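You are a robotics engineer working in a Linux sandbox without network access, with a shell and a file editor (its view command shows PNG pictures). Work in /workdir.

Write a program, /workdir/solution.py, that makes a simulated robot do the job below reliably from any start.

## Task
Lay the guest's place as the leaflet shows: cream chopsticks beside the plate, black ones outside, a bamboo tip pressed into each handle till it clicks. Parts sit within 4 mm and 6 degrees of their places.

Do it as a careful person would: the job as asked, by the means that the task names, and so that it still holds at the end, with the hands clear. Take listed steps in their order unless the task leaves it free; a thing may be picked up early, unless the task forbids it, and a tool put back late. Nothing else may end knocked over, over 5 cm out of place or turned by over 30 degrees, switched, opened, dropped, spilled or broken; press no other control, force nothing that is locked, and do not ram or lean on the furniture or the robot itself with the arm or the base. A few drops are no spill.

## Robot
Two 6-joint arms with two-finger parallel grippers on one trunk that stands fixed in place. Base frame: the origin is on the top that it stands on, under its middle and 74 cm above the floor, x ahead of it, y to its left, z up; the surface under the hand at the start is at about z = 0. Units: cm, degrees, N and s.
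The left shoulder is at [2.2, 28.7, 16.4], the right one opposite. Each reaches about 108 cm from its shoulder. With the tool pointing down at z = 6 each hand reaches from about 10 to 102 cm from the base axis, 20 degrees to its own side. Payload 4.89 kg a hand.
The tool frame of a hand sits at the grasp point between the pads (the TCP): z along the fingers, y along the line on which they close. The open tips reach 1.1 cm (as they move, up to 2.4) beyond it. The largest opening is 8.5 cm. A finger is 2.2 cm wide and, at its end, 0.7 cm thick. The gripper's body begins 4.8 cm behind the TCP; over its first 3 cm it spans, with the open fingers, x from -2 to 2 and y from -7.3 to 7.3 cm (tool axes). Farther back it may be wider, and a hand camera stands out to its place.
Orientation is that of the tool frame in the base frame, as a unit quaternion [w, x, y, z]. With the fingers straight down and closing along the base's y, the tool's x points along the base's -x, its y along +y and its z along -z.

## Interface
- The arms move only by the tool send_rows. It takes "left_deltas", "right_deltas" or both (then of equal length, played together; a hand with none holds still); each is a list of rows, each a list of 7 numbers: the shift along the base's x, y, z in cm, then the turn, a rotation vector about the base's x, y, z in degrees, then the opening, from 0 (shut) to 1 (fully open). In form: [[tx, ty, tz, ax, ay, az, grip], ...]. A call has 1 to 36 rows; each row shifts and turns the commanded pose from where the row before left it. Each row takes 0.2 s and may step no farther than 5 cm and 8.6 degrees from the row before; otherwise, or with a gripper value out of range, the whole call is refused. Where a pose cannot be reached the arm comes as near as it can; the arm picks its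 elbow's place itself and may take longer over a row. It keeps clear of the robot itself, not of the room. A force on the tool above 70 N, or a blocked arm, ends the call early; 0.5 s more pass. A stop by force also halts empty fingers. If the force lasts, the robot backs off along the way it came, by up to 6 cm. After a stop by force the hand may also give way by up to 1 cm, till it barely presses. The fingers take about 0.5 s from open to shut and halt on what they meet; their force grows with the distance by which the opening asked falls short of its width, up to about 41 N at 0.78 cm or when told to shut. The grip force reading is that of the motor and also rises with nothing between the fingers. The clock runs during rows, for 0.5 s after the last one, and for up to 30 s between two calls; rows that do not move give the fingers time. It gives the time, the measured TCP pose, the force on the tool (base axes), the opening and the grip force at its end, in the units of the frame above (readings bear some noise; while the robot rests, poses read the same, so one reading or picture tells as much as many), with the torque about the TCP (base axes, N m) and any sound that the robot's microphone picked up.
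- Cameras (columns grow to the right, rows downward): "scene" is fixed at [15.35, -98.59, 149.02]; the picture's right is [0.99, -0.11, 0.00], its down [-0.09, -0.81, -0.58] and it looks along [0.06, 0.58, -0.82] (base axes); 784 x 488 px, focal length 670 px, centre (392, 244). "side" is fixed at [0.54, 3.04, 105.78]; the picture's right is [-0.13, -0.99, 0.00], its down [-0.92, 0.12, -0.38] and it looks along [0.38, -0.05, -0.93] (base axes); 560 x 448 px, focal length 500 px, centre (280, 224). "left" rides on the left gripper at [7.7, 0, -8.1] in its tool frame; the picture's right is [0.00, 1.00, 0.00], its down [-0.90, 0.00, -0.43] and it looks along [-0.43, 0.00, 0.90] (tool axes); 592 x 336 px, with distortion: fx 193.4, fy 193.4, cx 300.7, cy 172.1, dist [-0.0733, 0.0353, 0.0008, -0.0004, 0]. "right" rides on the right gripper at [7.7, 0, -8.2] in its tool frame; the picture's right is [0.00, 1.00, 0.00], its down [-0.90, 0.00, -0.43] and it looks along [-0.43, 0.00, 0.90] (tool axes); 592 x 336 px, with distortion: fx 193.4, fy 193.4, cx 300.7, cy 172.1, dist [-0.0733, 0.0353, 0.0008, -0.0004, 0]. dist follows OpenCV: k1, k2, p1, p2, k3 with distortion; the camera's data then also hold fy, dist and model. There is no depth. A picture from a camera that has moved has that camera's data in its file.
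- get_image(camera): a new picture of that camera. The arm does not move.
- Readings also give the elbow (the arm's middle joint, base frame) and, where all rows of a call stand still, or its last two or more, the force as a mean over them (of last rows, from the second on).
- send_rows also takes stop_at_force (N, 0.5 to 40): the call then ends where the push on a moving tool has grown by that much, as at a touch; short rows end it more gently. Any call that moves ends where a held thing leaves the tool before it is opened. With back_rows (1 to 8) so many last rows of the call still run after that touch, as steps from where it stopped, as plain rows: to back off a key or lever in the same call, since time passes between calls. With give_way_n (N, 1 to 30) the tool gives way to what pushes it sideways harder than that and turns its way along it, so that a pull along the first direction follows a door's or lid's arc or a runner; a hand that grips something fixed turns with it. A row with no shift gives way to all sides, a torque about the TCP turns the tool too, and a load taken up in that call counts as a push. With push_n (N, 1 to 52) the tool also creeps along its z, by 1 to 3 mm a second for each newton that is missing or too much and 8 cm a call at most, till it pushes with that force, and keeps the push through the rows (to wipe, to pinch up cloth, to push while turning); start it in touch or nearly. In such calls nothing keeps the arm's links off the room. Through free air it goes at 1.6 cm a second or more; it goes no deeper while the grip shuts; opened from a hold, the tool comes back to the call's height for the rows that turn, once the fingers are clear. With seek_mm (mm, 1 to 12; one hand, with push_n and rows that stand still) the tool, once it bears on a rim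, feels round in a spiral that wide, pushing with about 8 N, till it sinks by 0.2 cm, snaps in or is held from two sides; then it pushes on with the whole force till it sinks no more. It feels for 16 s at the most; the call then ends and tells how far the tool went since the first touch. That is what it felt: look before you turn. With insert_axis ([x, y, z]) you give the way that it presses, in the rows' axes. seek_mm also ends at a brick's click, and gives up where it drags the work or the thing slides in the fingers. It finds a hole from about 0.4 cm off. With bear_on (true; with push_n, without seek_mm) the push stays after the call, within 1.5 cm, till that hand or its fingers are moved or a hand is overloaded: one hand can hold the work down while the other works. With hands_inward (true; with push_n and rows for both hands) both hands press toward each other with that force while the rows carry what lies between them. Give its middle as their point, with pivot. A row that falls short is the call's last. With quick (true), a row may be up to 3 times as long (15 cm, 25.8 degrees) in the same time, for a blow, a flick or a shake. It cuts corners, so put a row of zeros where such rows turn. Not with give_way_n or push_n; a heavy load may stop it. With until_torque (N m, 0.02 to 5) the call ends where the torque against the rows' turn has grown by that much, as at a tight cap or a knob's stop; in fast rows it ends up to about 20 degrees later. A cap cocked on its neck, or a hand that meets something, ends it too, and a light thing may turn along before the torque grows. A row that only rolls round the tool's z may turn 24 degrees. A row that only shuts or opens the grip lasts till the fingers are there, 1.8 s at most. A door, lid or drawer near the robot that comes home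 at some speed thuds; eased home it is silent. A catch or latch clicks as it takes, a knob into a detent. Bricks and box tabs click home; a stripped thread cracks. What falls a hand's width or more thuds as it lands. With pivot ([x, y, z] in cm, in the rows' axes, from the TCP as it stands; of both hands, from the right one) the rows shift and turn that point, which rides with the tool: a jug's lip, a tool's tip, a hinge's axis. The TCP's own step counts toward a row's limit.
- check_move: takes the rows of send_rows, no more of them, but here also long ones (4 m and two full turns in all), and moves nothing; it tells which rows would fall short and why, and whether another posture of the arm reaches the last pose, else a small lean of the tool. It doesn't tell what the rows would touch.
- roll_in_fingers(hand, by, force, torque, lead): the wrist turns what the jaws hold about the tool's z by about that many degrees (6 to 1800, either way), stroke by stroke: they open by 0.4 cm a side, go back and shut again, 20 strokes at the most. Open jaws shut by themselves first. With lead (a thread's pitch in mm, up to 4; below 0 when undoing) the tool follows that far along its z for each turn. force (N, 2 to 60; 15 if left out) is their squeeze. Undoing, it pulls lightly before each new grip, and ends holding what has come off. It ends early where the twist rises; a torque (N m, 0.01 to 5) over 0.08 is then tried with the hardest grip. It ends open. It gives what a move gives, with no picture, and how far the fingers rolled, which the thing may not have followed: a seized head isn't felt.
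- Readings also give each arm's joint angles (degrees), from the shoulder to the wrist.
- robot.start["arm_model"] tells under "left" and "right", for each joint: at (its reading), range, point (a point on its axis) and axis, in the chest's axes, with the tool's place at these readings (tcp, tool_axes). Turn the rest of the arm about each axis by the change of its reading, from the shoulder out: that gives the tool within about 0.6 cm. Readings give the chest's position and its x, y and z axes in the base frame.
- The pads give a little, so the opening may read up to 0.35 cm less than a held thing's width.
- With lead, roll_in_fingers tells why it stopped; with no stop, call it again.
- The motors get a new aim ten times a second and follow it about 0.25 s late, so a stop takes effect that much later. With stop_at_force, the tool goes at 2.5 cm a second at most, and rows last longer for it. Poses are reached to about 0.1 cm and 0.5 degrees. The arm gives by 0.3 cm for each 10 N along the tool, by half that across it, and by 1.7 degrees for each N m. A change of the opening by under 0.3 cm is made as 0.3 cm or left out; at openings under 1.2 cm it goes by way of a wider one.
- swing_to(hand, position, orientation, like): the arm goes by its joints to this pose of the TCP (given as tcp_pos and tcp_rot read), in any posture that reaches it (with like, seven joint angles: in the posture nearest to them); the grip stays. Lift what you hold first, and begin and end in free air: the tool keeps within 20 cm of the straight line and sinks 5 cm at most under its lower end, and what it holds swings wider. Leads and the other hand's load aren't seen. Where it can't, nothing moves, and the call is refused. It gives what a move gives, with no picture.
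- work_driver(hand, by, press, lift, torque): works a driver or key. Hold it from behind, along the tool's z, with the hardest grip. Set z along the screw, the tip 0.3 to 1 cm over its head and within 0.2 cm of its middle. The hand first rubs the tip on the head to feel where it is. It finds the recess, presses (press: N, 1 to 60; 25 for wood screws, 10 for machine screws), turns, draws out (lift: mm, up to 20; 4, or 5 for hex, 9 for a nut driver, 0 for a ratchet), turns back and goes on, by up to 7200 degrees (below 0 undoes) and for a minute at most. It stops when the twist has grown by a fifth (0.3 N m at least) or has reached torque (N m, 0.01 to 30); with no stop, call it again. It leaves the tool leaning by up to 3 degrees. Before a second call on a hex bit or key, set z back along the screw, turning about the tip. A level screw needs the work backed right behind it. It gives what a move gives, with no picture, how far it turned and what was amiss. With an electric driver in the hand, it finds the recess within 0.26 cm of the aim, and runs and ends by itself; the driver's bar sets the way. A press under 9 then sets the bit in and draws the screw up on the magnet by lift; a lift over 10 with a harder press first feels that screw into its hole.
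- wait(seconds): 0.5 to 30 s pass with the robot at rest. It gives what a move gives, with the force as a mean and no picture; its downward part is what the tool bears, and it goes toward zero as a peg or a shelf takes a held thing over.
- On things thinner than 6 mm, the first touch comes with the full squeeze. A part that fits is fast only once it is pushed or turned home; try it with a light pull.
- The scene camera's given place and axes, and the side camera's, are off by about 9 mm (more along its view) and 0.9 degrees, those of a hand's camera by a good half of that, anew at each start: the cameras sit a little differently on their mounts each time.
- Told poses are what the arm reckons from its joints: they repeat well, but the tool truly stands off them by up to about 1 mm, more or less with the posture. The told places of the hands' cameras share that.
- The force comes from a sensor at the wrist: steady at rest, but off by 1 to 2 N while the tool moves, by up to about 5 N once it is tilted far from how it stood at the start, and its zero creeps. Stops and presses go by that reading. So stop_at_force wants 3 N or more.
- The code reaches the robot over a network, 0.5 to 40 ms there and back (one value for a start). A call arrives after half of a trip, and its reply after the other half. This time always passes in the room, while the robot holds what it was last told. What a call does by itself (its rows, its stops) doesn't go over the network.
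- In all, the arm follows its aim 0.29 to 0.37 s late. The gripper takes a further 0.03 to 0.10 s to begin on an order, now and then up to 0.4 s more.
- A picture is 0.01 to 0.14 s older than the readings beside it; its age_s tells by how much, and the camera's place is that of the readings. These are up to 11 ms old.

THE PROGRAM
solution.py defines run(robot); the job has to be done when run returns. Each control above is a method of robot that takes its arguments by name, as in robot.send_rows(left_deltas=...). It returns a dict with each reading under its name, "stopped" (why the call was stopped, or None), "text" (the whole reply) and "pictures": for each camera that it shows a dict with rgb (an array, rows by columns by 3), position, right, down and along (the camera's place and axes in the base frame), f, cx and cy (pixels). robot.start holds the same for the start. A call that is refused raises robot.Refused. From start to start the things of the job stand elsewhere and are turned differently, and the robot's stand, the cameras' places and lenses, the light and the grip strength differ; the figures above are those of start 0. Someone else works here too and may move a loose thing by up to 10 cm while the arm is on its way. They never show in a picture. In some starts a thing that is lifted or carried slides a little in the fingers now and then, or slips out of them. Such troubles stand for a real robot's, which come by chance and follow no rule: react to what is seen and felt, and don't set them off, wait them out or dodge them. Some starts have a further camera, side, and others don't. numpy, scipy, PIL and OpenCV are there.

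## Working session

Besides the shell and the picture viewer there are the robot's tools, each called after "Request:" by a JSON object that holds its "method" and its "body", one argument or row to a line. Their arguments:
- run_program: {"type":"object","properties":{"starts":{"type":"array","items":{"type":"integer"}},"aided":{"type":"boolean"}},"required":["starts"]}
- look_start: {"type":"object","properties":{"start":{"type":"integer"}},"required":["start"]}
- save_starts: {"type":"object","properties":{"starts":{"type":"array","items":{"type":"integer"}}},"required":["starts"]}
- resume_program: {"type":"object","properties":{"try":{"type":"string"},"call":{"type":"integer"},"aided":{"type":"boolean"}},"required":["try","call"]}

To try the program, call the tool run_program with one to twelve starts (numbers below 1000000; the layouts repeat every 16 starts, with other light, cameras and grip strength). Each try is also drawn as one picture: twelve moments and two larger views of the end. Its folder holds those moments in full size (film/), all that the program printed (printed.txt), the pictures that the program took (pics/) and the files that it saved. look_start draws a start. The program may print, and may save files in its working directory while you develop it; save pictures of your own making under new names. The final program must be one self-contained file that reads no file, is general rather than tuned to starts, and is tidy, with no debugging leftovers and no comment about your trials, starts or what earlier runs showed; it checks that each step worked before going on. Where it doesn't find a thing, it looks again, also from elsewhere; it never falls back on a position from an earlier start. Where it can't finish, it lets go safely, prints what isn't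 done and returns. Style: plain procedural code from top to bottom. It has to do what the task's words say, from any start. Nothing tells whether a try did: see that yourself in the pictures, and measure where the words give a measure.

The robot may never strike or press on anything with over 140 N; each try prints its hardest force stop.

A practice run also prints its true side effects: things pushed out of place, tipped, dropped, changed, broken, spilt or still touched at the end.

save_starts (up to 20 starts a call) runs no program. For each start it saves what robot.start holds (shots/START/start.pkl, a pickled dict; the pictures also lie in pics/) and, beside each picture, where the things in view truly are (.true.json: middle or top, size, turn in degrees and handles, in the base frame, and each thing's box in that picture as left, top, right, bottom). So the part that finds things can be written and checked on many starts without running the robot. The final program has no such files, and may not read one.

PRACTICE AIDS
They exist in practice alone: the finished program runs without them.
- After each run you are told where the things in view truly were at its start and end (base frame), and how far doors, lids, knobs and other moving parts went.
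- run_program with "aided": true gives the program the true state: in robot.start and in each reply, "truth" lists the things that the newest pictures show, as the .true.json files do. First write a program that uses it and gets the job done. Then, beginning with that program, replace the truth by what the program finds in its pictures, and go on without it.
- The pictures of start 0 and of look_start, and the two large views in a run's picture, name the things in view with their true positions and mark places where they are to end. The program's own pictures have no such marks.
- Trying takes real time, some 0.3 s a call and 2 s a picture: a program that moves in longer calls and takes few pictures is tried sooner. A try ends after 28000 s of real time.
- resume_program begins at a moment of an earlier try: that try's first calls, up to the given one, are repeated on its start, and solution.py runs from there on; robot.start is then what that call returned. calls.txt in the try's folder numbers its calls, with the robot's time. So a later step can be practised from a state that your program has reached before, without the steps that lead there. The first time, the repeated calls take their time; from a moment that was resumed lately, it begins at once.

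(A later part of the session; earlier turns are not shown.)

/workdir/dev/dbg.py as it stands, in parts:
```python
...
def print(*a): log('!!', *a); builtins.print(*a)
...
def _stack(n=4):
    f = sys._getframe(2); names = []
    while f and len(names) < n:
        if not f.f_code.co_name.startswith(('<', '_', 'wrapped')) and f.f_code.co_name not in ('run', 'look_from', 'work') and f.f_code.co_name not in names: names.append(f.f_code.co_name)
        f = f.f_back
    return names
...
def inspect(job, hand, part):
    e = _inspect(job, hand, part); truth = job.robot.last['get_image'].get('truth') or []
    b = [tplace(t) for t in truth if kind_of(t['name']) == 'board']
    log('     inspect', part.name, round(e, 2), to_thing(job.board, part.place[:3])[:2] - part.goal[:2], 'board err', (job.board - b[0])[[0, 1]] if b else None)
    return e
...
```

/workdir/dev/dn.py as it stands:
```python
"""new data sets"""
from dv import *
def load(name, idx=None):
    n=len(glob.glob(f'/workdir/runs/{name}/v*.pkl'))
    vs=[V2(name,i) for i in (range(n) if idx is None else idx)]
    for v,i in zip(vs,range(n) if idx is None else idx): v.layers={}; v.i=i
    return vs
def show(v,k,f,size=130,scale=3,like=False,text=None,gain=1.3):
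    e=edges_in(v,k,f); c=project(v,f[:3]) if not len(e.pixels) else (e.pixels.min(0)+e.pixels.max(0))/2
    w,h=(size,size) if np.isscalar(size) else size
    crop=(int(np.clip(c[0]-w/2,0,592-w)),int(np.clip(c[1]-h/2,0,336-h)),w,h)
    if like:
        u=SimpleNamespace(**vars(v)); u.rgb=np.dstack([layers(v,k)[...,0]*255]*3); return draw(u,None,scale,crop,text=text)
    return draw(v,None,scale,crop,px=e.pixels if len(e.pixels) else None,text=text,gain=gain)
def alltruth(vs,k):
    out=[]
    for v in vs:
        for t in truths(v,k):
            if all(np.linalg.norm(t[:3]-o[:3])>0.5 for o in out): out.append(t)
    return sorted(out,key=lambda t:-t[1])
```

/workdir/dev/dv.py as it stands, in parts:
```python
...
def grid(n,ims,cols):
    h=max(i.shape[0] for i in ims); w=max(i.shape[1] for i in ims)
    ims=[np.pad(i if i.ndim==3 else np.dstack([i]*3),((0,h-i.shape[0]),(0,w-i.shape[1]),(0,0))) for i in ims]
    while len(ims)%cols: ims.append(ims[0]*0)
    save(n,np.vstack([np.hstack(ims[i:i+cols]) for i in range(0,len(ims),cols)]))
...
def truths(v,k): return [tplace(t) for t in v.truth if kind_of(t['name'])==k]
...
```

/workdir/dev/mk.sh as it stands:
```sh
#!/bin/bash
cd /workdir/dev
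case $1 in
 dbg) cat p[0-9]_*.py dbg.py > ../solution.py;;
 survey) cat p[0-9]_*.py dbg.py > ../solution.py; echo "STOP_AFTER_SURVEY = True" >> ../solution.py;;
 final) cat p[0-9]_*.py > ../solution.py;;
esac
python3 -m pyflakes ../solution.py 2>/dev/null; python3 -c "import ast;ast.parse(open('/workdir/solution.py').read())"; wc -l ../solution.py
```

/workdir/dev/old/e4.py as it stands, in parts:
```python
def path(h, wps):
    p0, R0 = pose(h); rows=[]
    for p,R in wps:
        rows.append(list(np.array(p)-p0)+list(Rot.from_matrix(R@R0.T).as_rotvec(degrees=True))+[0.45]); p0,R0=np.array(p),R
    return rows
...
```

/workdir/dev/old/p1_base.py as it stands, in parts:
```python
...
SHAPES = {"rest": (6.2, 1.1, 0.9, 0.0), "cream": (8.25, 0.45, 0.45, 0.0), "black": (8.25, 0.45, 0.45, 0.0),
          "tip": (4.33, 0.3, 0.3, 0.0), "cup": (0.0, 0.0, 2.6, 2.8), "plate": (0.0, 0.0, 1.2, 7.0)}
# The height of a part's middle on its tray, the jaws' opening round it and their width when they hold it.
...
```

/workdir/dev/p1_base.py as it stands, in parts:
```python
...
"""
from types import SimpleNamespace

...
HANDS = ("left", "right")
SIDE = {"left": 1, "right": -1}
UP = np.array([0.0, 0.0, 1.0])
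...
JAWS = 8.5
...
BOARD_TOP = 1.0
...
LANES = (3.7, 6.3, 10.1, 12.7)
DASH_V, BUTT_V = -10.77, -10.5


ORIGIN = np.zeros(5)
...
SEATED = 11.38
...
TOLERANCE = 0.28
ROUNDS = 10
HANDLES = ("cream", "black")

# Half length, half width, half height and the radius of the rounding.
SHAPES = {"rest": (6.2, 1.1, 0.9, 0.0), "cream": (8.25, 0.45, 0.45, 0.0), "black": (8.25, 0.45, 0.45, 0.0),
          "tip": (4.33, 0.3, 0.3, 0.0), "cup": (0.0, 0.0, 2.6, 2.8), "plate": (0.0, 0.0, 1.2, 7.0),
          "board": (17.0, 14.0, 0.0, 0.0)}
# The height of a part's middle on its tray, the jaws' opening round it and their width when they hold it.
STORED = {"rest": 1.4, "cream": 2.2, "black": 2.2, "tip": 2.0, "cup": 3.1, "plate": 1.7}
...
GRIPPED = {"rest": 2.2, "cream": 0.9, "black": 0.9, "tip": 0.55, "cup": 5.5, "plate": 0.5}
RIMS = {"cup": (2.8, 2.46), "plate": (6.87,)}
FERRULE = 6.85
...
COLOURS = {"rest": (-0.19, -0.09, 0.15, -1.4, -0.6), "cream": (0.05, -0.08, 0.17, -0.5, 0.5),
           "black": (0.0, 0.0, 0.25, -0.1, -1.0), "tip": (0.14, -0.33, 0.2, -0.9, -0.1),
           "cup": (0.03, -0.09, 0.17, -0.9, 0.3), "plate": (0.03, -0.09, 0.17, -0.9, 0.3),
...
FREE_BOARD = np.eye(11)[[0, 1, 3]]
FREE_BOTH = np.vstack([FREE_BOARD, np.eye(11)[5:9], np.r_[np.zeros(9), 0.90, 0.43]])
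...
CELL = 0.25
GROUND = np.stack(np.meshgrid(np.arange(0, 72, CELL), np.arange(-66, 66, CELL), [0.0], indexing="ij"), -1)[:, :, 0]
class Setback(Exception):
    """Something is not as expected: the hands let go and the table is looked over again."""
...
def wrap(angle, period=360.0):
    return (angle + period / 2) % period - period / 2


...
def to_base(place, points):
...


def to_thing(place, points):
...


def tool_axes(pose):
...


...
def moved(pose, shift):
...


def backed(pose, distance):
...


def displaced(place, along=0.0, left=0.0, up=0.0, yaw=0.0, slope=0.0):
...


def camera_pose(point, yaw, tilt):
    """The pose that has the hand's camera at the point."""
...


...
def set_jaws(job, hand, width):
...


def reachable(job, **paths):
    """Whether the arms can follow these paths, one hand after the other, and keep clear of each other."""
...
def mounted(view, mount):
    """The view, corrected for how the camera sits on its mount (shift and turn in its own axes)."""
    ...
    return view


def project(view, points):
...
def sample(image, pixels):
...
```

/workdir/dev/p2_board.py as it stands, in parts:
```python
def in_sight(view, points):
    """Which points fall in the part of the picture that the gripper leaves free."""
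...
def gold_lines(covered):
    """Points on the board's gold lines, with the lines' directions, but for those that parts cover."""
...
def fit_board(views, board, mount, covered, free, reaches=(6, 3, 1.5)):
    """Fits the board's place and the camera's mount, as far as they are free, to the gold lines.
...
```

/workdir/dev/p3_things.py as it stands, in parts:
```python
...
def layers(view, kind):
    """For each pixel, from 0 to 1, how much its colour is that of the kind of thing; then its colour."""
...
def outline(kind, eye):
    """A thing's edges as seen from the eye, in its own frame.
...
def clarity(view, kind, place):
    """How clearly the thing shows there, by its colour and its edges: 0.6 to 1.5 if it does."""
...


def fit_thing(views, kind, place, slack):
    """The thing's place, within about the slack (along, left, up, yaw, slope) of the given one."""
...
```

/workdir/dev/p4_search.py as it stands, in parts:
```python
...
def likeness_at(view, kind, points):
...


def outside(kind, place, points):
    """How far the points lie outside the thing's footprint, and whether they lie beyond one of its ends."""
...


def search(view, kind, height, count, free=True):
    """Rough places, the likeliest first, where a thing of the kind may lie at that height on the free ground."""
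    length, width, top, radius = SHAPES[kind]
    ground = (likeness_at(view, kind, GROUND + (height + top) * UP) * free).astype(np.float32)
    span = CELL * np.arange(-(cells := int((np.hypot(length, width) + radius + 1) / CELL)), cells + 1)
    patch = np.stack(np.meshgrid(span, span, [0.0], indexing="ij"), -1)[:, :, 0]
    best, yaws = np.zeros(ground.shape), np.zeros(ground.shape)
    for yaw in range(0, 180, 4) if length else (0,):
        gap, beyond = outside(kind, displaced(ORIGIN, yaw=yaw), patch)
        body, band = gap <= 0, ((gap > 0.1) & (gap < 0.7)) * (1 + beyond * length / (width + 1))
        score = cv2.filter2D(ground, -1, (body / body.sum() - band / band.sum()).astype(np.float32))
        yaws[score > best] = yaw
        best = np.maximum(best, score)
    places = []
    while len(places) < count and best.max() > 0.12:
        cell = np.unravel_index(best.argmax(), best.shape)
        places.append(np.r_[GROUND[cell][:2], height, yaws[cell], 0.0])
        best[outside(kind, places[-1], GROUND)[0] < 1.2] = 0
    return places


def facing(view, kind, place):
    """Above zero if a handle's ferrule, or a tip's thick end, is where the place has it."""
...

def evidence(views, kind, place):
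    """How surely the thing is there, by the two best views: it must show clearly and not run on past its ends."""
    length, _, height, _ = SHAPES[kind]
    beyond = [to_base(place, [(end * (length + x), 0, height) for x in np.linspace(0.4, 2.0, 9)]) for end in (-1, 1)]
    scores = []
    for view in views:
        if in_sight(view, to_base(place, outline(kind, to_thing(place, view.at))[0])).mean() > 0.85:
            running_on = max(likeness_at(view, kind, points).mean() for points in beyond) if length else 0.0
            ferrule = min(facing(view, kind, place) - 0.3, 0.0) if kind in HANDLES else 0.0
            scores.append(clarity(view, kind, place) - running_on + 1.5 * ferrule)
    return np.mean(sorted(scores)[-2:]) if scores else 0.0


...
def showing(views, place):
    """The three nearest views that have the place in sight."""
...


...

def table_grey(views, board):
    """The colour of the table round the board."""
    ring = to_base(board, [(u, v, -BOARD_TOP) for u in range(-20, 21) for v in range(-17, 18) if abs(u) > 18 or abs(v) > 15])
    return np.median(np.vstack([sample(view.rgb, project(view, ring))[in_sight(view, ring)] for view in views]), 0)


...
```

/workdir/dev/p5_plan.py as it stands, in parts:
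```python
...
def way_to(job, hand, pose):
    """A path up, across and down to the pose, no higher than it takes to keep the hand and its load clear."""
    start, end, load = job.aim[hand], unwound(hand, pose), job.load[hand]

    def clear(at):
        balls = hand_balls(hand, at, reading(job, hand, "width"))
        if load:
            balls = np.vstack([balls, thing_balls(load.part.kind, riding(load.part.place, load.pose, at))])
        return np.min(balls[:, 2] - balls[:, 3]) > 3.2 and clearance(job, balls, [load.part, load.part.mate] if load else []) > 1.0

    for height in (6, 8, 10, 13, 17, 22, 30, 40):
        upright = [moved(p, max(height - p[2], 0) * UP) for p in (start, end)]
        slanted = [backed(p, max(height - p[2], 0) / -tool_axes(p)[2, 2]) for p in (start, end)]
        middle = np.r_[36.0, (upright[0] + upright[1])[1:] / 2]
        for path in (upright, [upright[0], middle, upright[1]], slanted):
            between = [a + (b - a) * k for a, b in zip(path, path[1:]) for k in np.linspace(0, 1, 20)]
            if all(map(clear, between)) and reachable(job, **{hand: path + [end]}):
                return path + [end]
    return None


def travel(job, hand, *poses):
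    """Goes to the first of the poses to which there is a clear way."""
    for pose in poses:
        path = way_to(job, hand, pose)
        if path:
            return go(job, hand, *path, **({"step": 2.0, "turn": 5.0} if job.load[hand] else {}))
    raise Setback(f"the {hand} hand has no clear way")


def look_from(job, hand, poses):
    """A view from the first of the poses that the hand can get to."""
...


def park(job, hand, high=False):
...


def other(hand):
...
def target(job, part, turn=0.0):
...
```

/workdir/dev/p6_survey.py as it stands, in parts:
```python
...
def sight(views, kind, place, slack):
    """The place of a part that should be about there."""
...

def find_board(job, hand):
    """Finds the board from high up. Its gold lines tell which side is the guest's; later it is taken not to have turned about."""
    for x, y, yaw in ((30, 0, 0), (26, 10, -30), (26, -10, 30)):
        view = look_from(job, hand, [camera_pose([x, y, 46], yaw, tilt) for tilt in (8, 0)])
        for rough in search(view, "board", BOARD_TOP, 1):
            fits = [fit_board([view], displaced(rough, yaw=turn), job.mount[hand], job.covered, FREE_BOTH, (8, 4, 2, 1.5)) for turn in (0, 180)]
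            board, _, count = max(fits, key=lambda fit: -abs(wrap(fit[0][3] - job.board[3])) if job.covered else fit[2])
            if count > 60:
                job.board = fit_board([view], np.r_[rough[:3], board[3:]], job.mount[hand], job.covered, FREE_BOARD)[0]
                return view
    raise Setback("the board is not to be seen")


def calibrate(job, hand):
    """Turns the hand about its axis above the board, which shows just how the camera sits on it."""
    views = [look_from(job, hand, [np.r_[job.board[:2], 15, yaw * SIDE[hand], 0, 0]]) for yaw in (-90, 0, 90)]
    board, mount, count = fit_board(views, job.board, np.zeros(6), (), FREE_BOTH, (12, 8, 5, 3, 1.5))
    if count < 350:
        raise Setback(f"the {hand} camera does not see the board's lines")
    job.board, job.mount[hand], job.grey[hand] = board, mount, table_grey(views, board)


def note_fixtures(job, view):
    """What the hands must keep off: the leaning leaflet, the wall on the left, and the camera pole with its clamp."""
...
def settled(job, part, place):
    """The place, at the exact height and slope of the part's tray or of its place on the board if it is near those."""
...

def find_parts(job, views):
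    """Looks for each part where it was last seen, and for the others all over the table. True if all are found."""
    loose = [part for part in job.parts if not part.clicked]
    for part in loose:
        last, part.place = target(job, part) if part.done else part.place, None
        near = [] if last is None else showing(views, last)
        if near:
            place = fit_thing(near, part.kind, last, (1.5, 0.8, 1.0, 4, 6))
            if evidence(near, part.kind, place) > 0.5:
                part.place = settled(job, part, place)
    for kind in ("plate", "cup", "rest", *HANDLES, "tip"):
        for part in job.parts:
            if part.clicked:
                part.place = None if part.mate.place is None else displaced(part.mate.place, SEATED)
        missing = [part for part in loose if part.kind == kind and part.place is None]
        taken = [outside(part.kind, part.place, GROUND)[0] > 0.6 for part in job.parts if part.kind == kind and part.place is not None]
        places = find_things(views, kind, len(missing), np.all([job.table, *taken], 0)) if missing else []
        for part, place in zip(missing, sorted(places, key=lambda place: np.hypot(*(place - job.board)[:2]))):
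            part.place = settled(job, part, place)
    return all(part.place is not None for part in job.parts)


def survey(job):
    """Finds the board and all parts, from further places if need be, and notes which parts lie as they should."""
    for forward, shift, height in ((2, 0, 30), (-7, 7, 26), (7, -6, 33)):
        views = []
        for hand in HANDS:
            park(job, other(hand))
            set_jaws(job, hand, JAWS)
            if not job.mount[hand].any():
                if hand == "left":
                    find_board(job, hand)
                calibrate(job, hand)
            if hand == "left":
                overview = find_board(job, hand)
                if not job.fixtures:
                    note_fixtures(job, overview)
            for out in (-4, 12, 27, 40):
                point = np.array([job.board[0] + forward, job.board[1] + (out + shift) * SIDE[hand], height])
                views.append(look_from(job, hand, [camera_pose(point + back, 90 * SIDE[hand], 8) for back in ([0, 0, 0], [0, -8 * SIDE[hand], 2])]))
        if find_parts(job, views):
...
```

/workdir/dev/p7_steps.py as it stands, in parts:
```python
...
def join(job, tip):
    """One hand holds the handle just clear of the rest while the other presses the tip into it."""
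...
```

View /workdir/view/a.png

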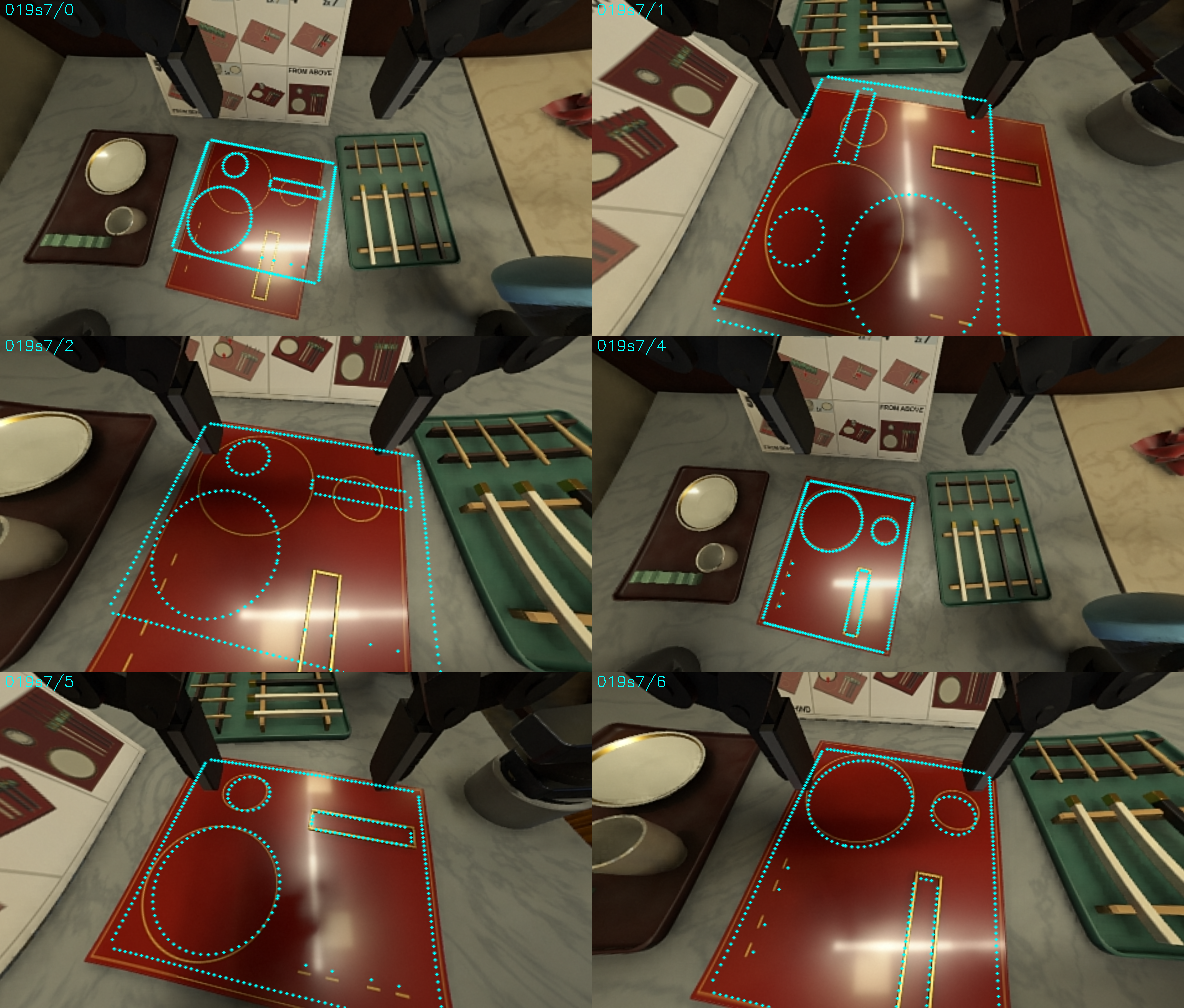

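```bash
cd /workdir/dev; python3 - <<'E'
import re
def sub(f,a,b,n=1):
    s=open(f).read(); assert s.count(a)>=1,(f,a); open(f,'w').write(s.replace(a,b) if n==0 else s.replace(a,b,n))
sub('p1_base.py','"black": (0.0, 0.0, 0.25, -0.1, -1.0)','"black": (0.0, 0.0, 0.14, 0.5, -0.7)')
sub('p1_base.py',''', "plate": (0.0, 0.0, 1.2, 7.0),
          "board": (17.0, 14.0, 0.0, 0.0)}''',''', "plate": (0.0, 0.0, 1.2, 7.0)}''')
sub('p1_base.py','''DASH_V, BUTT_V = -10.77, -10.5

''','''DASH_V, BUTT_V = -10.77, -10.5
''')
s=open('p4_search.py').read()
a=s.index('def evidence'); b=s.index('def table_grey')
s=s[:a]+'''def showing(views, kind, place):
    """The three nearest views that have the whole thing in sight."""
    whole = [view for view in views if in_sight(view, to_base(place, outline(kind, to_thing(place, view.at))[0])).mean() > 0.93]
    return sorted(whole, key=lambda view: np.linalg.norm(view.at - place[:3]))[:3]


def evidence(views, kind, place):
    """How surely the thing is there, by the two best views. It must show clearly; a handle must have its
    ferrule, and other long things must not run on past their ends."""
    length, _, height, _ = SHAPES[kind]
    beyond = [to_base(place, [(end * (length + x), 0, height) for x in np.linspace(0.4, 2.0, 9)]) for end in (-1, 1)]
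    scores = []
    for view in showing(views, kind, place):
        if kind in HANDLES:
            doubt = 1.5 * max(0.5 - facing(view, kind, place), 0)
        else:
            doubt = max(likeness_at(view, kind, points).mean() for points in beyond) if length else 0.0
        scores.append(clarity(view, kind, place) - doubt)
    return np.mean(sorted(scores)[-2:]) if scores else 0.0


def pointed(views, kind, place, slack):
    """Fits a thing that may lie either way round."""
    fits = [fit_thing(views, kind, np.r_[place[:3], place[3] + turn, place[4] * (1 - turn / 90)], slack)
            for turn in ((0, 180) if kind in (*HANDLES, "tip") else (0,))]
    return max(fits, key=lambda fit: sum(facing(view, kind, fit) for view in views))


def find_things(views, kind, count, free):
    """The places of up to that many things of the kind on the free ground, as two or more views show them."""
    rough, found = [], []
    for view in views:
        for place in search(view, kind, 2 * count + 3, free):
            if showing([view], kind, place):
                place = pointed([view], kind, place, (1.5, 0.6, 0, 4, 0))
                rough.append((evidence([view], kind, place), place))
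    for score, place in sorted(rough, key=lambda entry: -entry[0])[:8 * count]:
        near = showing(views, kind, place)
        if score > 0.45 and len(near) > 1 and all(outside(kind, known, place[None, :3])[0][0] > 1.0 for _, known in found):
            place = pointed(near, kind, place, (1.5, 1.2, 1.8, 4, 8))
            if all(outside(kind, known, place[None, :3])[0][0] > 0.3 for _, known in found):
                found.append((evidence(near, kind, place), place))
    return [place for score, place in sorted(found, key=lambda entry: -entry[0])[:count] if score > 0.6]


def search_board(view, covered, yaws):
    """The rough place at which the board's gold lines best match the fine lines on red in the picture."""
    gold = view.rgb[..., 1] - view.rgb[..., 2]
    ridges = np.clip(cv2.GaussianBlur(gold, (0, 0), 0.8) - cv2.GaussianBlur(gold, (0, 0), 2.5), 0, 4)
    ridges *= ndimage.maximum_filter(layers(view, "board")[..., 0], 7)
    ground = sample(ridges, project(view, GROUND + BOARD_TOP * UP)) * in_sight(view, GROUND + BOARD_TOP * UP)
    ground = cv2.GaussianBlur(ground, (0, 0), 1.5)
    matches = []
    for yaw in yaws:
        template = np.zeros((181, 181), np.float32)
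        template[tuple(np.round(to_base(displaced(ORIGIN, yaw=yaw), gold_lines(covered)[0])[:, :2].T / CELL).astype(int) + 90)] = 1
        score = cv2.filter2D(ground, -1, template / template.sum(), borderType=cv2.BORDER_CONSTANT)
        matches.append((score.max(), *GROUND[np.unravel_index(score.argmax(), score.shape)][:2], BOARD_TOP, yaw, 0.0))
    return np.array(max(matches)[1:])


'''+s[b:]
s=s.replace('''def search(view, kind, height, count, free=True):
    """Rough places, the likeliest first, where a thing of the kind may lie at that height on the free ground."""
    length, width, top, radius = SHAPES[kind]
    ground = (likeness_at(view, kind, GROUND + (height + top) * UP) * free).astype(np.float32)''','''def search(view, kind, count, free):
    """Rough places, the likeliest first, where a thing of the kind may lie on the free ground."""
    length, width, top, radius = SHAPES[kind]
    ground = likeness_at(view, kind, GROUND + (STORED[kind] + top) * UP).astype(np.float32)''').replace('''        best = np.maximum(best, score)
    places = []''','''        best = np.maximum(best, score)
    best *= free & in_sight(view, GROUND)
    places = []''').replace("GROUND[cell][:2], height, yaws","GROUND[cell][:2], STORED[kind], yaws")
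open('p4_search.py','w').write(s)
s=open('p6_survey.py').read()
a=s.index('def find_board'); b=s.index('def calibrate')
s=s[:a]+'''def find_board(job, hand):
    """Finds the board from high up. Its gold lines tell which side is the guest's; once parts cover them, it is
    taken not to have turned about."""
    yaws = job.board[3] + np.arange(-44, 45, 2) if job.covered else np.arange(-180, 180, 2)
    for x, y, yaw in ((30, 0, 0), (28, 10, -30), (28, -10, 30)):
        view = look_from(job, hand, [camera_pose([x, y, 46], yaw, tilt) for tilt in (8, 0)])
        board, mount = search_board(view, job.covered, yaws), job.mount[hand]
        board, _, count = fit_board([view], board, mount, job.covered, FREE_BOARD if mount.any() else FREE_BOTH, (5, 3, 1.5))
        if count > 0.35 * len(gold_lines(job.covered)[0]):
            job.board = board
            return view
    raise Setback("the board is not to be seen")


'''+s[b:]
s=s.replace("near = [] if last is None else showing(views, last)\n        if near:","near = [] if last is None else showing(views, part.kind, last)\n        if len(near) > 1:")
open('p6_survey.py','w').write(s)
E
cat > /tmp/a.py <<'E'
import sys; sys.path.insert(0,'/workdir/dev')
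from dn import *
import ds
L=[]
for n in ('019_start0','019_start1','019_start7','019_start14'):
    L+=[v for v in load(n,range(16)) if v.by[0]=='find_board']
for n in ds.NAMES: L.append(ds.load(n)[0])
for v in L:
    mounted(v,np.zeros(6)); v.grey=np.full(3,110.); v.layers={}
    T=truths(v,'board')[0]
    t=time.time(); b=search_board(v,(),np.arange(-180,180,2)); t=time.time()-t
    f,m,n=fit_board([v],b,np.zeros(6),(),FREE_BOTH,(5,3,1.5))
    f2,m2,n2=fit_board([v],displaced(b,yaw=90),np.zeros(6),(),FREE_BOTH,(5,3,1.5))
    cov=('rest','cream','plate','cup'); b3=search_board(v,cov,b[3]+np.arange(-44,45,2)); n3=fit_board([v],b3,np.zeros(6),cov,FREE_BOTH,(5,3,1.5))[2]
    print(v.tag,b-T,f-T,n,n2,len(gold_lines(())[0]),'cov',b3-T,n3,len(gold_lines(cov)[0]),'%.1f'%t)
E
python3 /tmp/a.py
```

```text
019s0/0 [-0.45 -0.15  0.    0.    0.  ] [-0.21  0.1   0.    0.25  0.  ] 247 11 326 cov [-1.95 -0.4   0.    0.    0.  ] 157 192 1.3
019s0/4 [-0.45 -0.15  0.    0.    0.  ] [-0.27  0.12  0.    0.26  0.  ] 254 14 326 cov [-3.2 -0.4  0.  -2.   0. ] 54 192 1.3
019s1/0 [-0.3   0.25  0.    1.    0.  ] [-0.47  0.28  0.   -0.    0.  ] 286 13 326 cov [0.95 0.25 0.   1.   0.  ] 162 192 1.3
019s1/4 [-0.3   0.25  0.    1.    0.  ] [-0.42  0.27  0.    0.04  0.  ] 296 11 326 cov [ 0.95 -0.75  0.    1.    0.  ] 90 192 1.2
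019s7/0 [ 0.    0.05  0.   -1.    0.  ] [-0.12 -0.25  0.   -0.31  0.  ] 274 16 326 cov [-0.5 -0.2  0.   3.   0. ] 164 192 1.3
019s7/4 [ 0.    0.05  0.   -1.    0.  ] [-0.13 -0.26  0.   -0.31  0.  ] 274 14 326 cov [ 0.    2.55  0.   -1.    0.  ] 70 192 1.3
019s7/8 [ 0.    0.05  0.   -1.    0.  ] [-0.14 -0.28  0.   -0.3   0.  ] 274 16 326 cov [-2.    1.05  0.   -1.    0.  ] 93 192 1.3
019s14/0 [ 0.25 -0.05  0.    0.    0.  ] [ 0.14 -0.13  0.   -0.37  0.  ] 276 7 326 cov [1.  0.2 0.  0.  0. ] 151 192 1.3
019s14/4 [ 0.25 -0.05  0.    0.    0.  ] [ 0.06 -0.18  0.   -0.37  0.  ] 278 12 326 cov [ 2.25  1.45  0.   -2.    0.  ] 92 192 1.3
016s0/0 [-0.45 -0.15  0.    0.    0.  ] [-0.22  0.06  0.    0.27  0.  ] 244 14 326 cov [-3.45 -1.15  0.    0.    0.  ] 58 192 1.3
017s1/0 [-0.3   0.25  0.    1.    0.  ] [-0.45  0.3   0.    0.01  0.  ] 300 17 326 cov [ 2.7 -1.   0.   1.   0. ] 86 192 1.3
017s7/0 [ 0.    0.05  0.   -1.    0.  ] [-0.11 -0.27  0.   -0.32  0.  ] 266 14 326 cov [-1.   0.3  0.  -1.   0. ] 166 192 1.4
017s12/0 [0.05 0.2  0.   0.   0.  ] [ 0.01  0.42  0.   -0.88  0.  ] 237 26 326 cov [ 1.05  1.2   0.   -2.    0.  ] 161 192 1.3
017s14/0 [ 0.25 -0.05  0.    0.    0.  ] [ 0.07 -0.08  0.   -0.42  0.  ] 268 9 326 cov [1.75 1.2  0.   0.   0.  ] 84 192 1.3
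```

```bash
cd /workdir/dev; cat > /tmp/b.py <<'E'
import sys; sys.path.insert(0,'/workdir/dev')
from dn import *
ims=[]
for n in ('019_start0','019_start7'):
    view=load(n,[0])[0]
    gold = view.rgb[..., 1] - view.rgb[..., 2]
    ridges = np.clip(cv2.GaussianBlur(gold, (0, 0), 0.8) - cv2.GaussianBlur(gold, (0, 0), 2.5), 0, 4)
    ims.append(cv2.resize(ridges[:,130:450]*60,None,fx=1.3,fy=1.3))
    ims.append(cv2.resize(layers(view, "board")[:,130:450, 0]*255,None,fx=1.3,fy=1.3))
    ridges *= ndimage.maximum_filter(layers(view, "board")[..., 0], 7)
    ims.append(cv2.resize(ridges[:,130:450]*60,None,fx=1.3,fy=1.3))
grid('a',ims,3)
E
python3 /tmp/b.py
```

```text
(no output)
```

View /workdir/view/a.png

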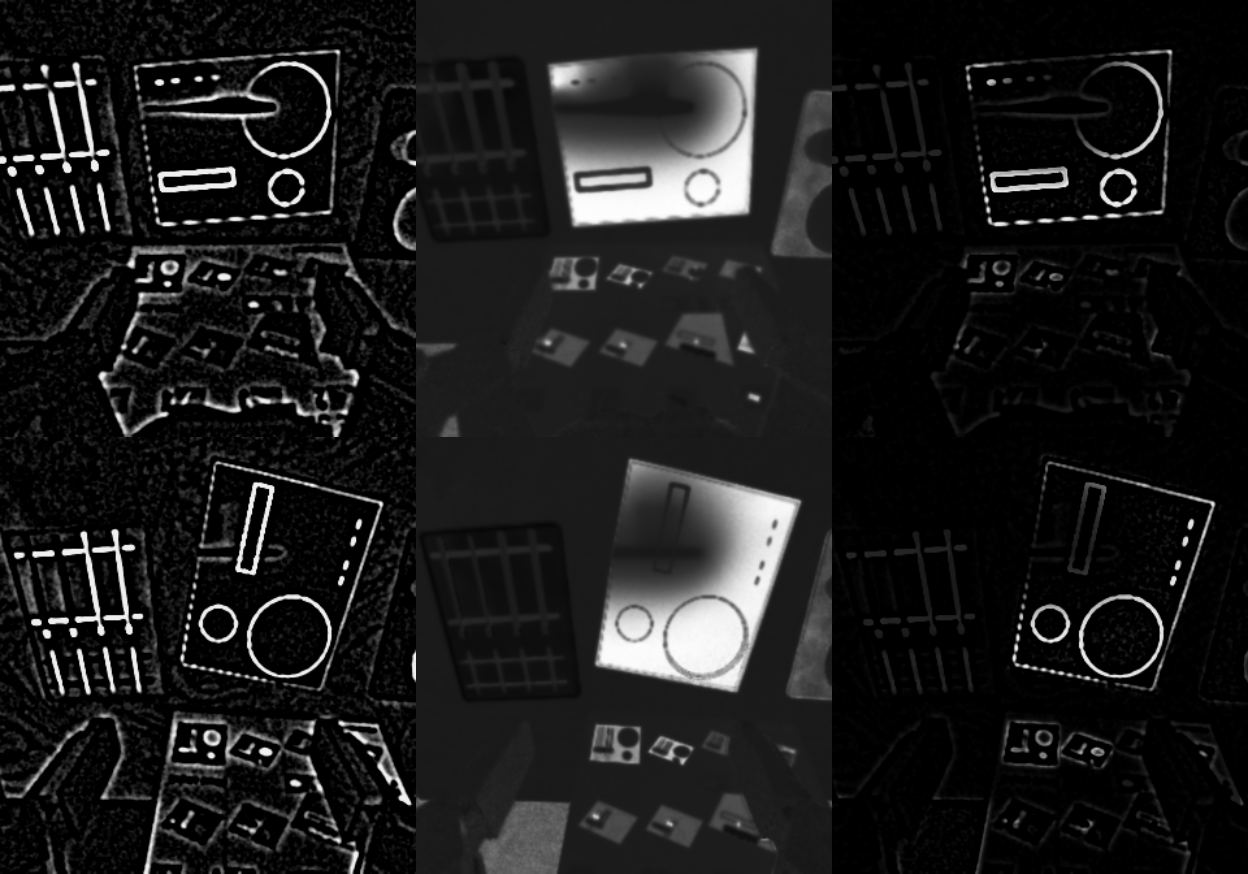

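```bash
cd /workdir/dev; sed -i "s/cov=('rest','cream','plate','cup');/mounted(v,np.zeros(6)); cov=('rest','cream','plate','cup');/" /tmp/a.py; python3 /tmp/a.py | cut -d']' -f3- ; cat > tf.py <<'E'
from dn import *
import multiprocessing as mp
def one(name):
    cv2.setNumThreads(1)
    allv=load(name); out=[]
    vs=[]
    for v in allv:
        if v.by[0]=='survey': vs.append(v)
        elif vs and vs[-1].hand=='right': break
    free=GROUND[...,0]<vs[0].board[0]+25
    t0=time.time()
    for k,n in (('plate',1),('cup',1),('rest',1),('cream',2),('black',2),('tip',4)):
        if len(sys.argv)>2 and k not in sys.argv[2].split(','): continue
        T=alltruth(allv[:30],k); F=find_things(vs,k,n,free)
        for t in T:
            f=min(F,key=lambda f:np.linalg.norm(f[:3]-t[:3])) if F else None
            if f is None or np.linalg.norm(f[:3]-t[:3])>2.5: out.append(f'{name} {k} MISSING {t} views {len(showing(vs,k,t))} ev {evidence(vs,k,t):.2f} found {F}'); continue
            e=np.r_[to_thing(t,f[:3]),wrap(f[3]-t[3],180 if k=='rest' else 360)*(k not in RIMS),f[4]-t[4]]
            out.append(f'{name} {k:6s} {e} views {len(showing(vs,k,f))} ev {evidence(vs,k,f):.2f}')
    return '\n'.join(out)+f'\n cpu {time.time()-t0:.0f}'
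if __name__=='__main__':
    names=sorted(os.path.basename(p) for p in glob.glob('/workdir/runs/'+sys.argv[1]))
    with mp.Pool(2) as p:
        for r in p.imap(one,names): print(r,flush=True)
E
OMP_NUM_THREADS=1 python3 tf.py '019_*'
```

```text
 247 11 326 cov [-0.45 -0.15  0.    0.    0.  ] 157 192 1.5
 254 14 326 cov [-0.45 -0.15  0.    0.    0.  ] 158 192 1.5
 286 13 326 cov [-0.3   0.25  0.   -1.    0.  ] 162 192 1.4
 296 11 326 cov [-0.05  0.25  0.    1.    0.  ] 176 192 1.4
 274 16 326 cov [ 0.25  0.05  0.   -1.    0.  ] 164 192 1.4
 274 14 326 cov [0.  0.3 0.  1.  0. ] 163 192 1.4
 274 16 326 cov [0.  0.3 0.  1.  0. ] 166 192 1.3
 276 7 326 cov [ 0.25 -0.05  0.    0.    0.  ] 152 192 1.3
 278 12 326 cov [ 0.25 -0.05  0.    0.    0.  ] 158 192 1.2
 244 14 326 cov [-0.7  -0.15  0.    0.    0.  ] 154 192 1.2
 300 17 326 cov [-0.05  0.25  0.    1.    0.  ] 176 192 1.2
 266 14 326 cov [ 0.25  0.05  0.   -1.    0.  ] 166 192 1.3
 237 26 326 cov [0.05 0.2  0.   0.   0.  ] 161 192 1.3
 268 9 326 cov [ 0.25 -0.05  0.    0.    0.  ] 148 192 1.3
019_start0 plate MISSING [ 43.   39.    1.7 -93.    0. ] views 1 ev 0.96 found []
019_start0 cup    [ 0.01 -0.02 -0.18  0.    0.  ] views 3 ev 1.29
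019_start0 rest   [-0.02 -0.01 -0.14 -0.35  1.02] views 3 ev 1.04
019_start0 cream MISSING [ 25.9 -22.2   2.2   3.    0. ] views 1 ev 1.38 found [array([ 26.08, -27.27,   1.96,   2.99,   0.5 ])]
019_start0 cream  [-0.12 -0.06 -0.24 -0.01  0.5 ] views 2 ev 1.28
019_start0 black  [-0.05 -0.02  0.23 -0.12 -1.56] views 2 ev 0.74
019_start0 black MISSING [ 26.7 -37.2   2.2   3.    0. ] views 1 ev 0.85 found [array([ 26.35, -32.22,   2.43,   2.88,  -1.56])]
019_start0 tip MISSING [ 41.  -21.5   2.    3.    0. ] views 1 ev 1.23 found [array([ 41.2 , -26.52,   2.08,   3.19,  -0.5 ]), array([ 41.48, -31.41,   2.07,   3.17,  -1.08]), array([ 45.27,  33.07,   1.93, 194.61,  18.66]), array([48.88, 35.54,  1.3 , 45.89, -6.86])]
019_start0 tip    [-0.1  -0.02  0.08  0.19 -0.5 ] views 2 ev 1.27
019_start0 tip    [-0.02 -0.01  0.07  0.17 -1.08] views 2 ev 1.20
019_start0 tip MISSING [ 41.8 -36.5   2.    3.    0. ] views 1 ev 1.23 found [array([ 41.2 , -26.52,   2.08,   3.19,  -0.5 ]), array([ 41.48, -31.41,   2.07,   3.17,  -1.08]), array([ 45.27,  33.07,   1.93, 194.61,  18.66]), array([48.88, 35.54,  1.3 , 45.89, -6.86])]
 cpu 30
019_start1 plate MISSING [ 45.   34.1   1.7 -97.    0. ] views 1 ev 1.19 found []
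019_start1 cup    [-0.03  0.01 -0.08  0.    0.  ] views 3 ev 1.54
019_start1 rest   [-0.02  0.01 -0.17  0.03  0.03] views 3 ev 1.18
019_start1 cream  [-0.08 -0.07 -0.11 -0.5   0.25] views 3 ev 0.95
019_start1 cream  [-0.04 -0.06 -0.1  -0.41  0.16] views 2 ev 1.37
019_start1 black  [-0.13 -0.02 -0.06 -0.63 -0.14] views 3 ev 0.97
019_start1 black  [-0.13 -0.03 -0.07 -0.3   0.37] views 3 ev 0.89
019_start1 tip    [-0.1  -0.02  0.08 -0.39  0.32] views 2 ev 1.34
019_start1 tip MISSING [ 45.2 -29.4   2.    2.    0. ] views 1 ev 1.33 found [array([ 45.26, -34.31,   2.07,   1.58,  -0.4 ]), array([ 45.  , -24.42,   2.08,   1.61,   0.32]), array([ 45.35, -39.37,   2.08,   1.81,   0.12]), array([ 36.98,   2.25,   1.25, 347.34,  -1.5 ])]
019_start1 tip    [-0.14 -0.01  0.07  0.58 -0.4 ] views 2 ev 1.39
019_start1 tip    [-0.15  0.03  0.08 -0.19  0.12] views 2 ev 1.32
 cpu 33
019_start14 plate MISSING [ 42.6  33.9   1.7 -88.    0. ] views 1 ev 1.23 found []
019_start14 cup    [-0.08  0.03 -0.11  0.    0.  ] views 3 ev 1.30
019_start14 rest   [-0.06  0.09 -0.15 -0.03 -0.22] views 3 ev 1.14
019_start14 cream  [-0.   -0.02 -0.18 -0.07  0.24] views 3 ev 1.42
019_start14 cream  [ 0.03 -0.01 -0.2  -0.17  0.23] views 3 ev 1.39
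019_start14 black  [ 0.01  0.05 -0.04 -0.33 -0.32] views 3 ev 1.00
019_start14 black  [-0.01 -0.05 -0.17  0.15  0.25] views 3 ev 1.01
019_start14 tip MISSING [ 47.3 -26.    2.    0.    0. ] views 1 ev 1.27 found [array([ 47.24, -31.1 ,   2.07,  -0.05,  -0.1 ]), array([ 47.22, -36.01,   2.13,  -0.17,  -0.55]), array([24.1 ,  5.26,  1.01, 86.12, -0.66]), array([26.91,  5.09,  1.42, 85.2 ,  2.68])]
019_start14 tip    [-0.06 -0.1   0.07 -0.05 -0.1 ] views 2 ev 1.43
019_start14 tip    [-0.08 -0.01  0.13 -0.17 -0.55] views 2 ev 1.39
019_start14 tip MISSING [ 47.3 -41.    2.    0.    0. ] views 1 ev 1.34 found [array([ 47.24, -31.1 ,   2.07,  -0.05,  -0.1 ]), array([ 47.22, -36.01,   2.13,  -0.17,  -0.55]), array([24.1 ,  5.26,  1.01, 86.12, -0.66]), array([26.91,  5.09,  1.42, 85.2 ,  2.68])]
 cpu 32
019_start7 plate MISSING [ 42.9  41.9   1.7 -94.    0. ] views 1 ev 1.43 found []
019_start7 cup    [ 0.03  0.03 -0.14  0.    0.  ] views 3 ev 1.49
019_start7 rest   [ 0.06  0.03 -0.19  0.2  -0.66] views 3 ev 1.15
019_start7 cream  [-0.02 -0.   -0.21 -0.61  0.13] views 2 ev 0.85
019_start7 cream  [ 0.03 -0.01 -0.3  -0.62 -0.01] views 2 ev 1.39
019_start7 black  [ 0.01  0.04 -0.12 -0.86 -0.14] views 3 ev 0.96
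019_start7 black  [-0.09  0.05 -0.12 -1.12 -0.29] views 2 ev 0.81
019_start7 tip MISSING [ 45.2 -15.4   2.    3.    0. ] views 1 ev 1.07 found [array([ 45.54, -20.54,   1.95,   2.57,  -0.13]), array([ 45.73, -25.46,   1.98,   2.33,  -0.31]), array([ 23.86,   3.73,   1.35, 168.52,   1.74]), array([ 24.59,   6.31,   1.32, 168.89,   1.12])]
019_start7 tip    [ 0.04 -0.15 -0.05 -0.43 -0.13] views 2 ev 1.28
019_start7 tip    [ 0.02 -0.16 -0.02 -0.67 -0.31] views 2 ev 1.27
019_start7 tip MISSING [ 46.  -30.4   2.    3.    0. ] views 1 ev 1.07 found [array([ 45.54, -20.54,   1.95,   2.57,  -0.13]), array([ 45.73, -25.46,   1.98,   2.33,  -0.31]), array([ 23.86,   3.73,   1.35, 168.52,   1.74]), array([ 24.59,   6.31,   1.32, 168.89,   1.12])]
 cpu 31
```

```bash
cd /workdir/dev; cat > ed.py <<'E'
def sub(f,a,b,n=1):
    s=open(f).read(); assert s.count(a)>=1,(f,a); open(f,'w').write(s.replace(a,b) if n==0 else s.replace(a,b,n))
def between(f,start,end,new):
    s=open(f).read(); a=s.index(start); b=s.index(end,a) if end else len(s); open(f,'w').write(s[:a]+new+s[b:])
E
python3 - <<'E'
from ed import *
sub('p1_base.py','from types import SimpleNamespace','from contextlib import suppress\nfrom itertools import islice\nfrom types import SimpleNamespace')
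sub('p1_base.py','ROUNDS = 10\n','''ROUNDS = 10
# Places for a hand's camera, sweep by sweep: ahead of the board's middle, out to the hand's side, height and yaw.
SWEEPS = ([(2, out, 30, 90) for out in (3, 13, 23, 33, 43)],
          [(ahead, out, 30, 0) for out in (7, 21, 35) for ahead in (-3, 8)],
          [(7, out, 25, 90) for out in (8, 18, 28, 38, 48)])
''')
sub('p4_search.py','''    """The three nearest views that have the whole thing in sight."""
    whole = [view for view in views if in_sight(view, to_base(place, outline(kind, to_thing(place, view.at))[0])).mean() > 0.93]
''','''    """The three nearest views that have the whole of a long thing in sight, or most of a round one."""
    share = 0.7 if kind in RIMS else 0.93
    whole = [view for view in views if in_sight(view, to_base(place, outline(kind, to_thing(place, view.at))[0])).mean() > share]
''')
between('p5_plan.py','    for height in (6, 8','def travel','''    def paths():
        for height in (6, 8, 10, 13, 17, 22, 30, 40):
            upright = [moved(p, max(height - p[2], 0) * UP) for p in (start, end)]
            slanted = [backed(p, max(height - p[2], 0) / -tool_axes(p)[2, 2]) for p in (start, end)]
            middle = np.r_[38.0, (upright[0] + upright[1])[1:] / 2]
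            for path in (upright, [upright[0], middle, upright[1]], slanted) if height >= min(start[2], end[2], 40) - 4 else ():
                if all(clear(a + (b - a) * k) for a, b in zip(path, path[1:]) for k in np.linspace(0, 1, 20)):
                    yield path + [end]

    return next((path for path in islice(paths(), 6) if reachable(job, **{hand: path})), None)


''')
between('p6_survey.py','def find_parts',None,'''def find_parts(job, views):
    """Looks for each part that is still to lay where it was last seen, and for the others all over the table."""
    loose = [part for part in job.parts if not (part.done or part.clicked)]
    for part in loose:
        last, part.place = part.place, None
        near = [] if last is None else showing(views, part.kind, last)
        if len(near) > 1:
            place = fit_thing(near, part.kind, last, (1.5, 0.8, 1.0, 4, 6))
            if evidence(near, part.kind, place) > SURE[part.kind]:
                part.place = settled(job, part, place)
    for kind in ("plate", "cup", "rest", *HANDLES, "tip"):
        for part in job.parts:
            if part.clicked:
                part.place = None if part.mate.place is None else displaced(part.mate.place, SEATED)
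        missing = [part for part in loose if part.kind == kind and part.place is None]
        taken = [outside(part.kind, part.place, GROUND)[0] > 0.6 for part in job.parts
                 if part.kind in (kind, "plate", "cup") and part.place is not None]
        places = find_things(views, kind, len(missing), np.all([job.table, *taken], 0)) if missing else []
        for part, place in zip(missing, sorted(places, key=lambda place: np.hypot(*(place - job.board)[:2]))):
            part.place = settled(job, part, place)


def sweep(job, hand, vantages):
    """Views from those of the places that the hand can get to."""
    park(job, other(hand))
    set_jaws(job, hand, JAWS)
    if not job.mount[hand].any():
        calibrate(job, hand)
    views = []
    for ahead, out, height, yaw in vantages:
        point = np.array([job.board[0] + ahead, job.board[1] + out * SIDE[hand], height])
        with suppress(Setback):
            views.append(look_from(job, hand, [camera_pose(point, yaw * SIDE[hand] + turn, 8) for turn in (0, 180)]))
    return views


def survey(job):
    """Finds the board, checks the parts that have been laid, and finds the others, from further places if need be."""
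    park(job, "right")
    set_jaws(job, "left", JAWS)
    if not job.mount["left"].any():
        find_board(job, "left")
        calibrate(job, "left")
    overview = find_board(job, "left")
    if not job.fixtures:
        note_fixtures(job, overview)
    for part in job.parts:
        if part.kind == "tip":
            part.done = part.clicked and part.mate.done
        elif part.done:
            part.done, part.place = False, target(job, part)
            with suppress(Setback):
                part.done = inspect(job, "left", part) < TOLERANCE
    views = []
    for vantages in () if all(part.done for part in job.parts) else SWEEPS:
        views += [view for hand in HANDS for view in sweep(job, hand, vantages)]
        find_parts(job, views)
        if all(part.place is not None for part in job.parts):
            return
    if any(part.place is None for part in job.parts):
        raise Setback("not found: " + ", ".join(part.name for part in job.parts if part.place is None))
''')
sub('p4_search.py',"if score > 0.6]","if score > SURE[kind]]")
sub('p1_base.py','RIMS = {','''# The evidence from which on a thing counts as found.
SURE = {"rest": 0.7, "cream": 0.7, "black": 0.6, "tip": 0.85, "cup": 0.8, "plate": 0.7}
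RIMS = {''')
sub('dbg.py',"('run', 'look_from', 'work')","('run', 'look_from', 'work', 'paths')")
E
sed -i "s/v.by\[0\]=='survey'/v.by[0]=='sweep'/; s/elif vs and vs\[-1\].hand=='right': break/elif v.by[0] not in ('calibrate','find_board'): break/" tf.py; ./mk.sh survey
```

```text
1227 ../solution.py
```

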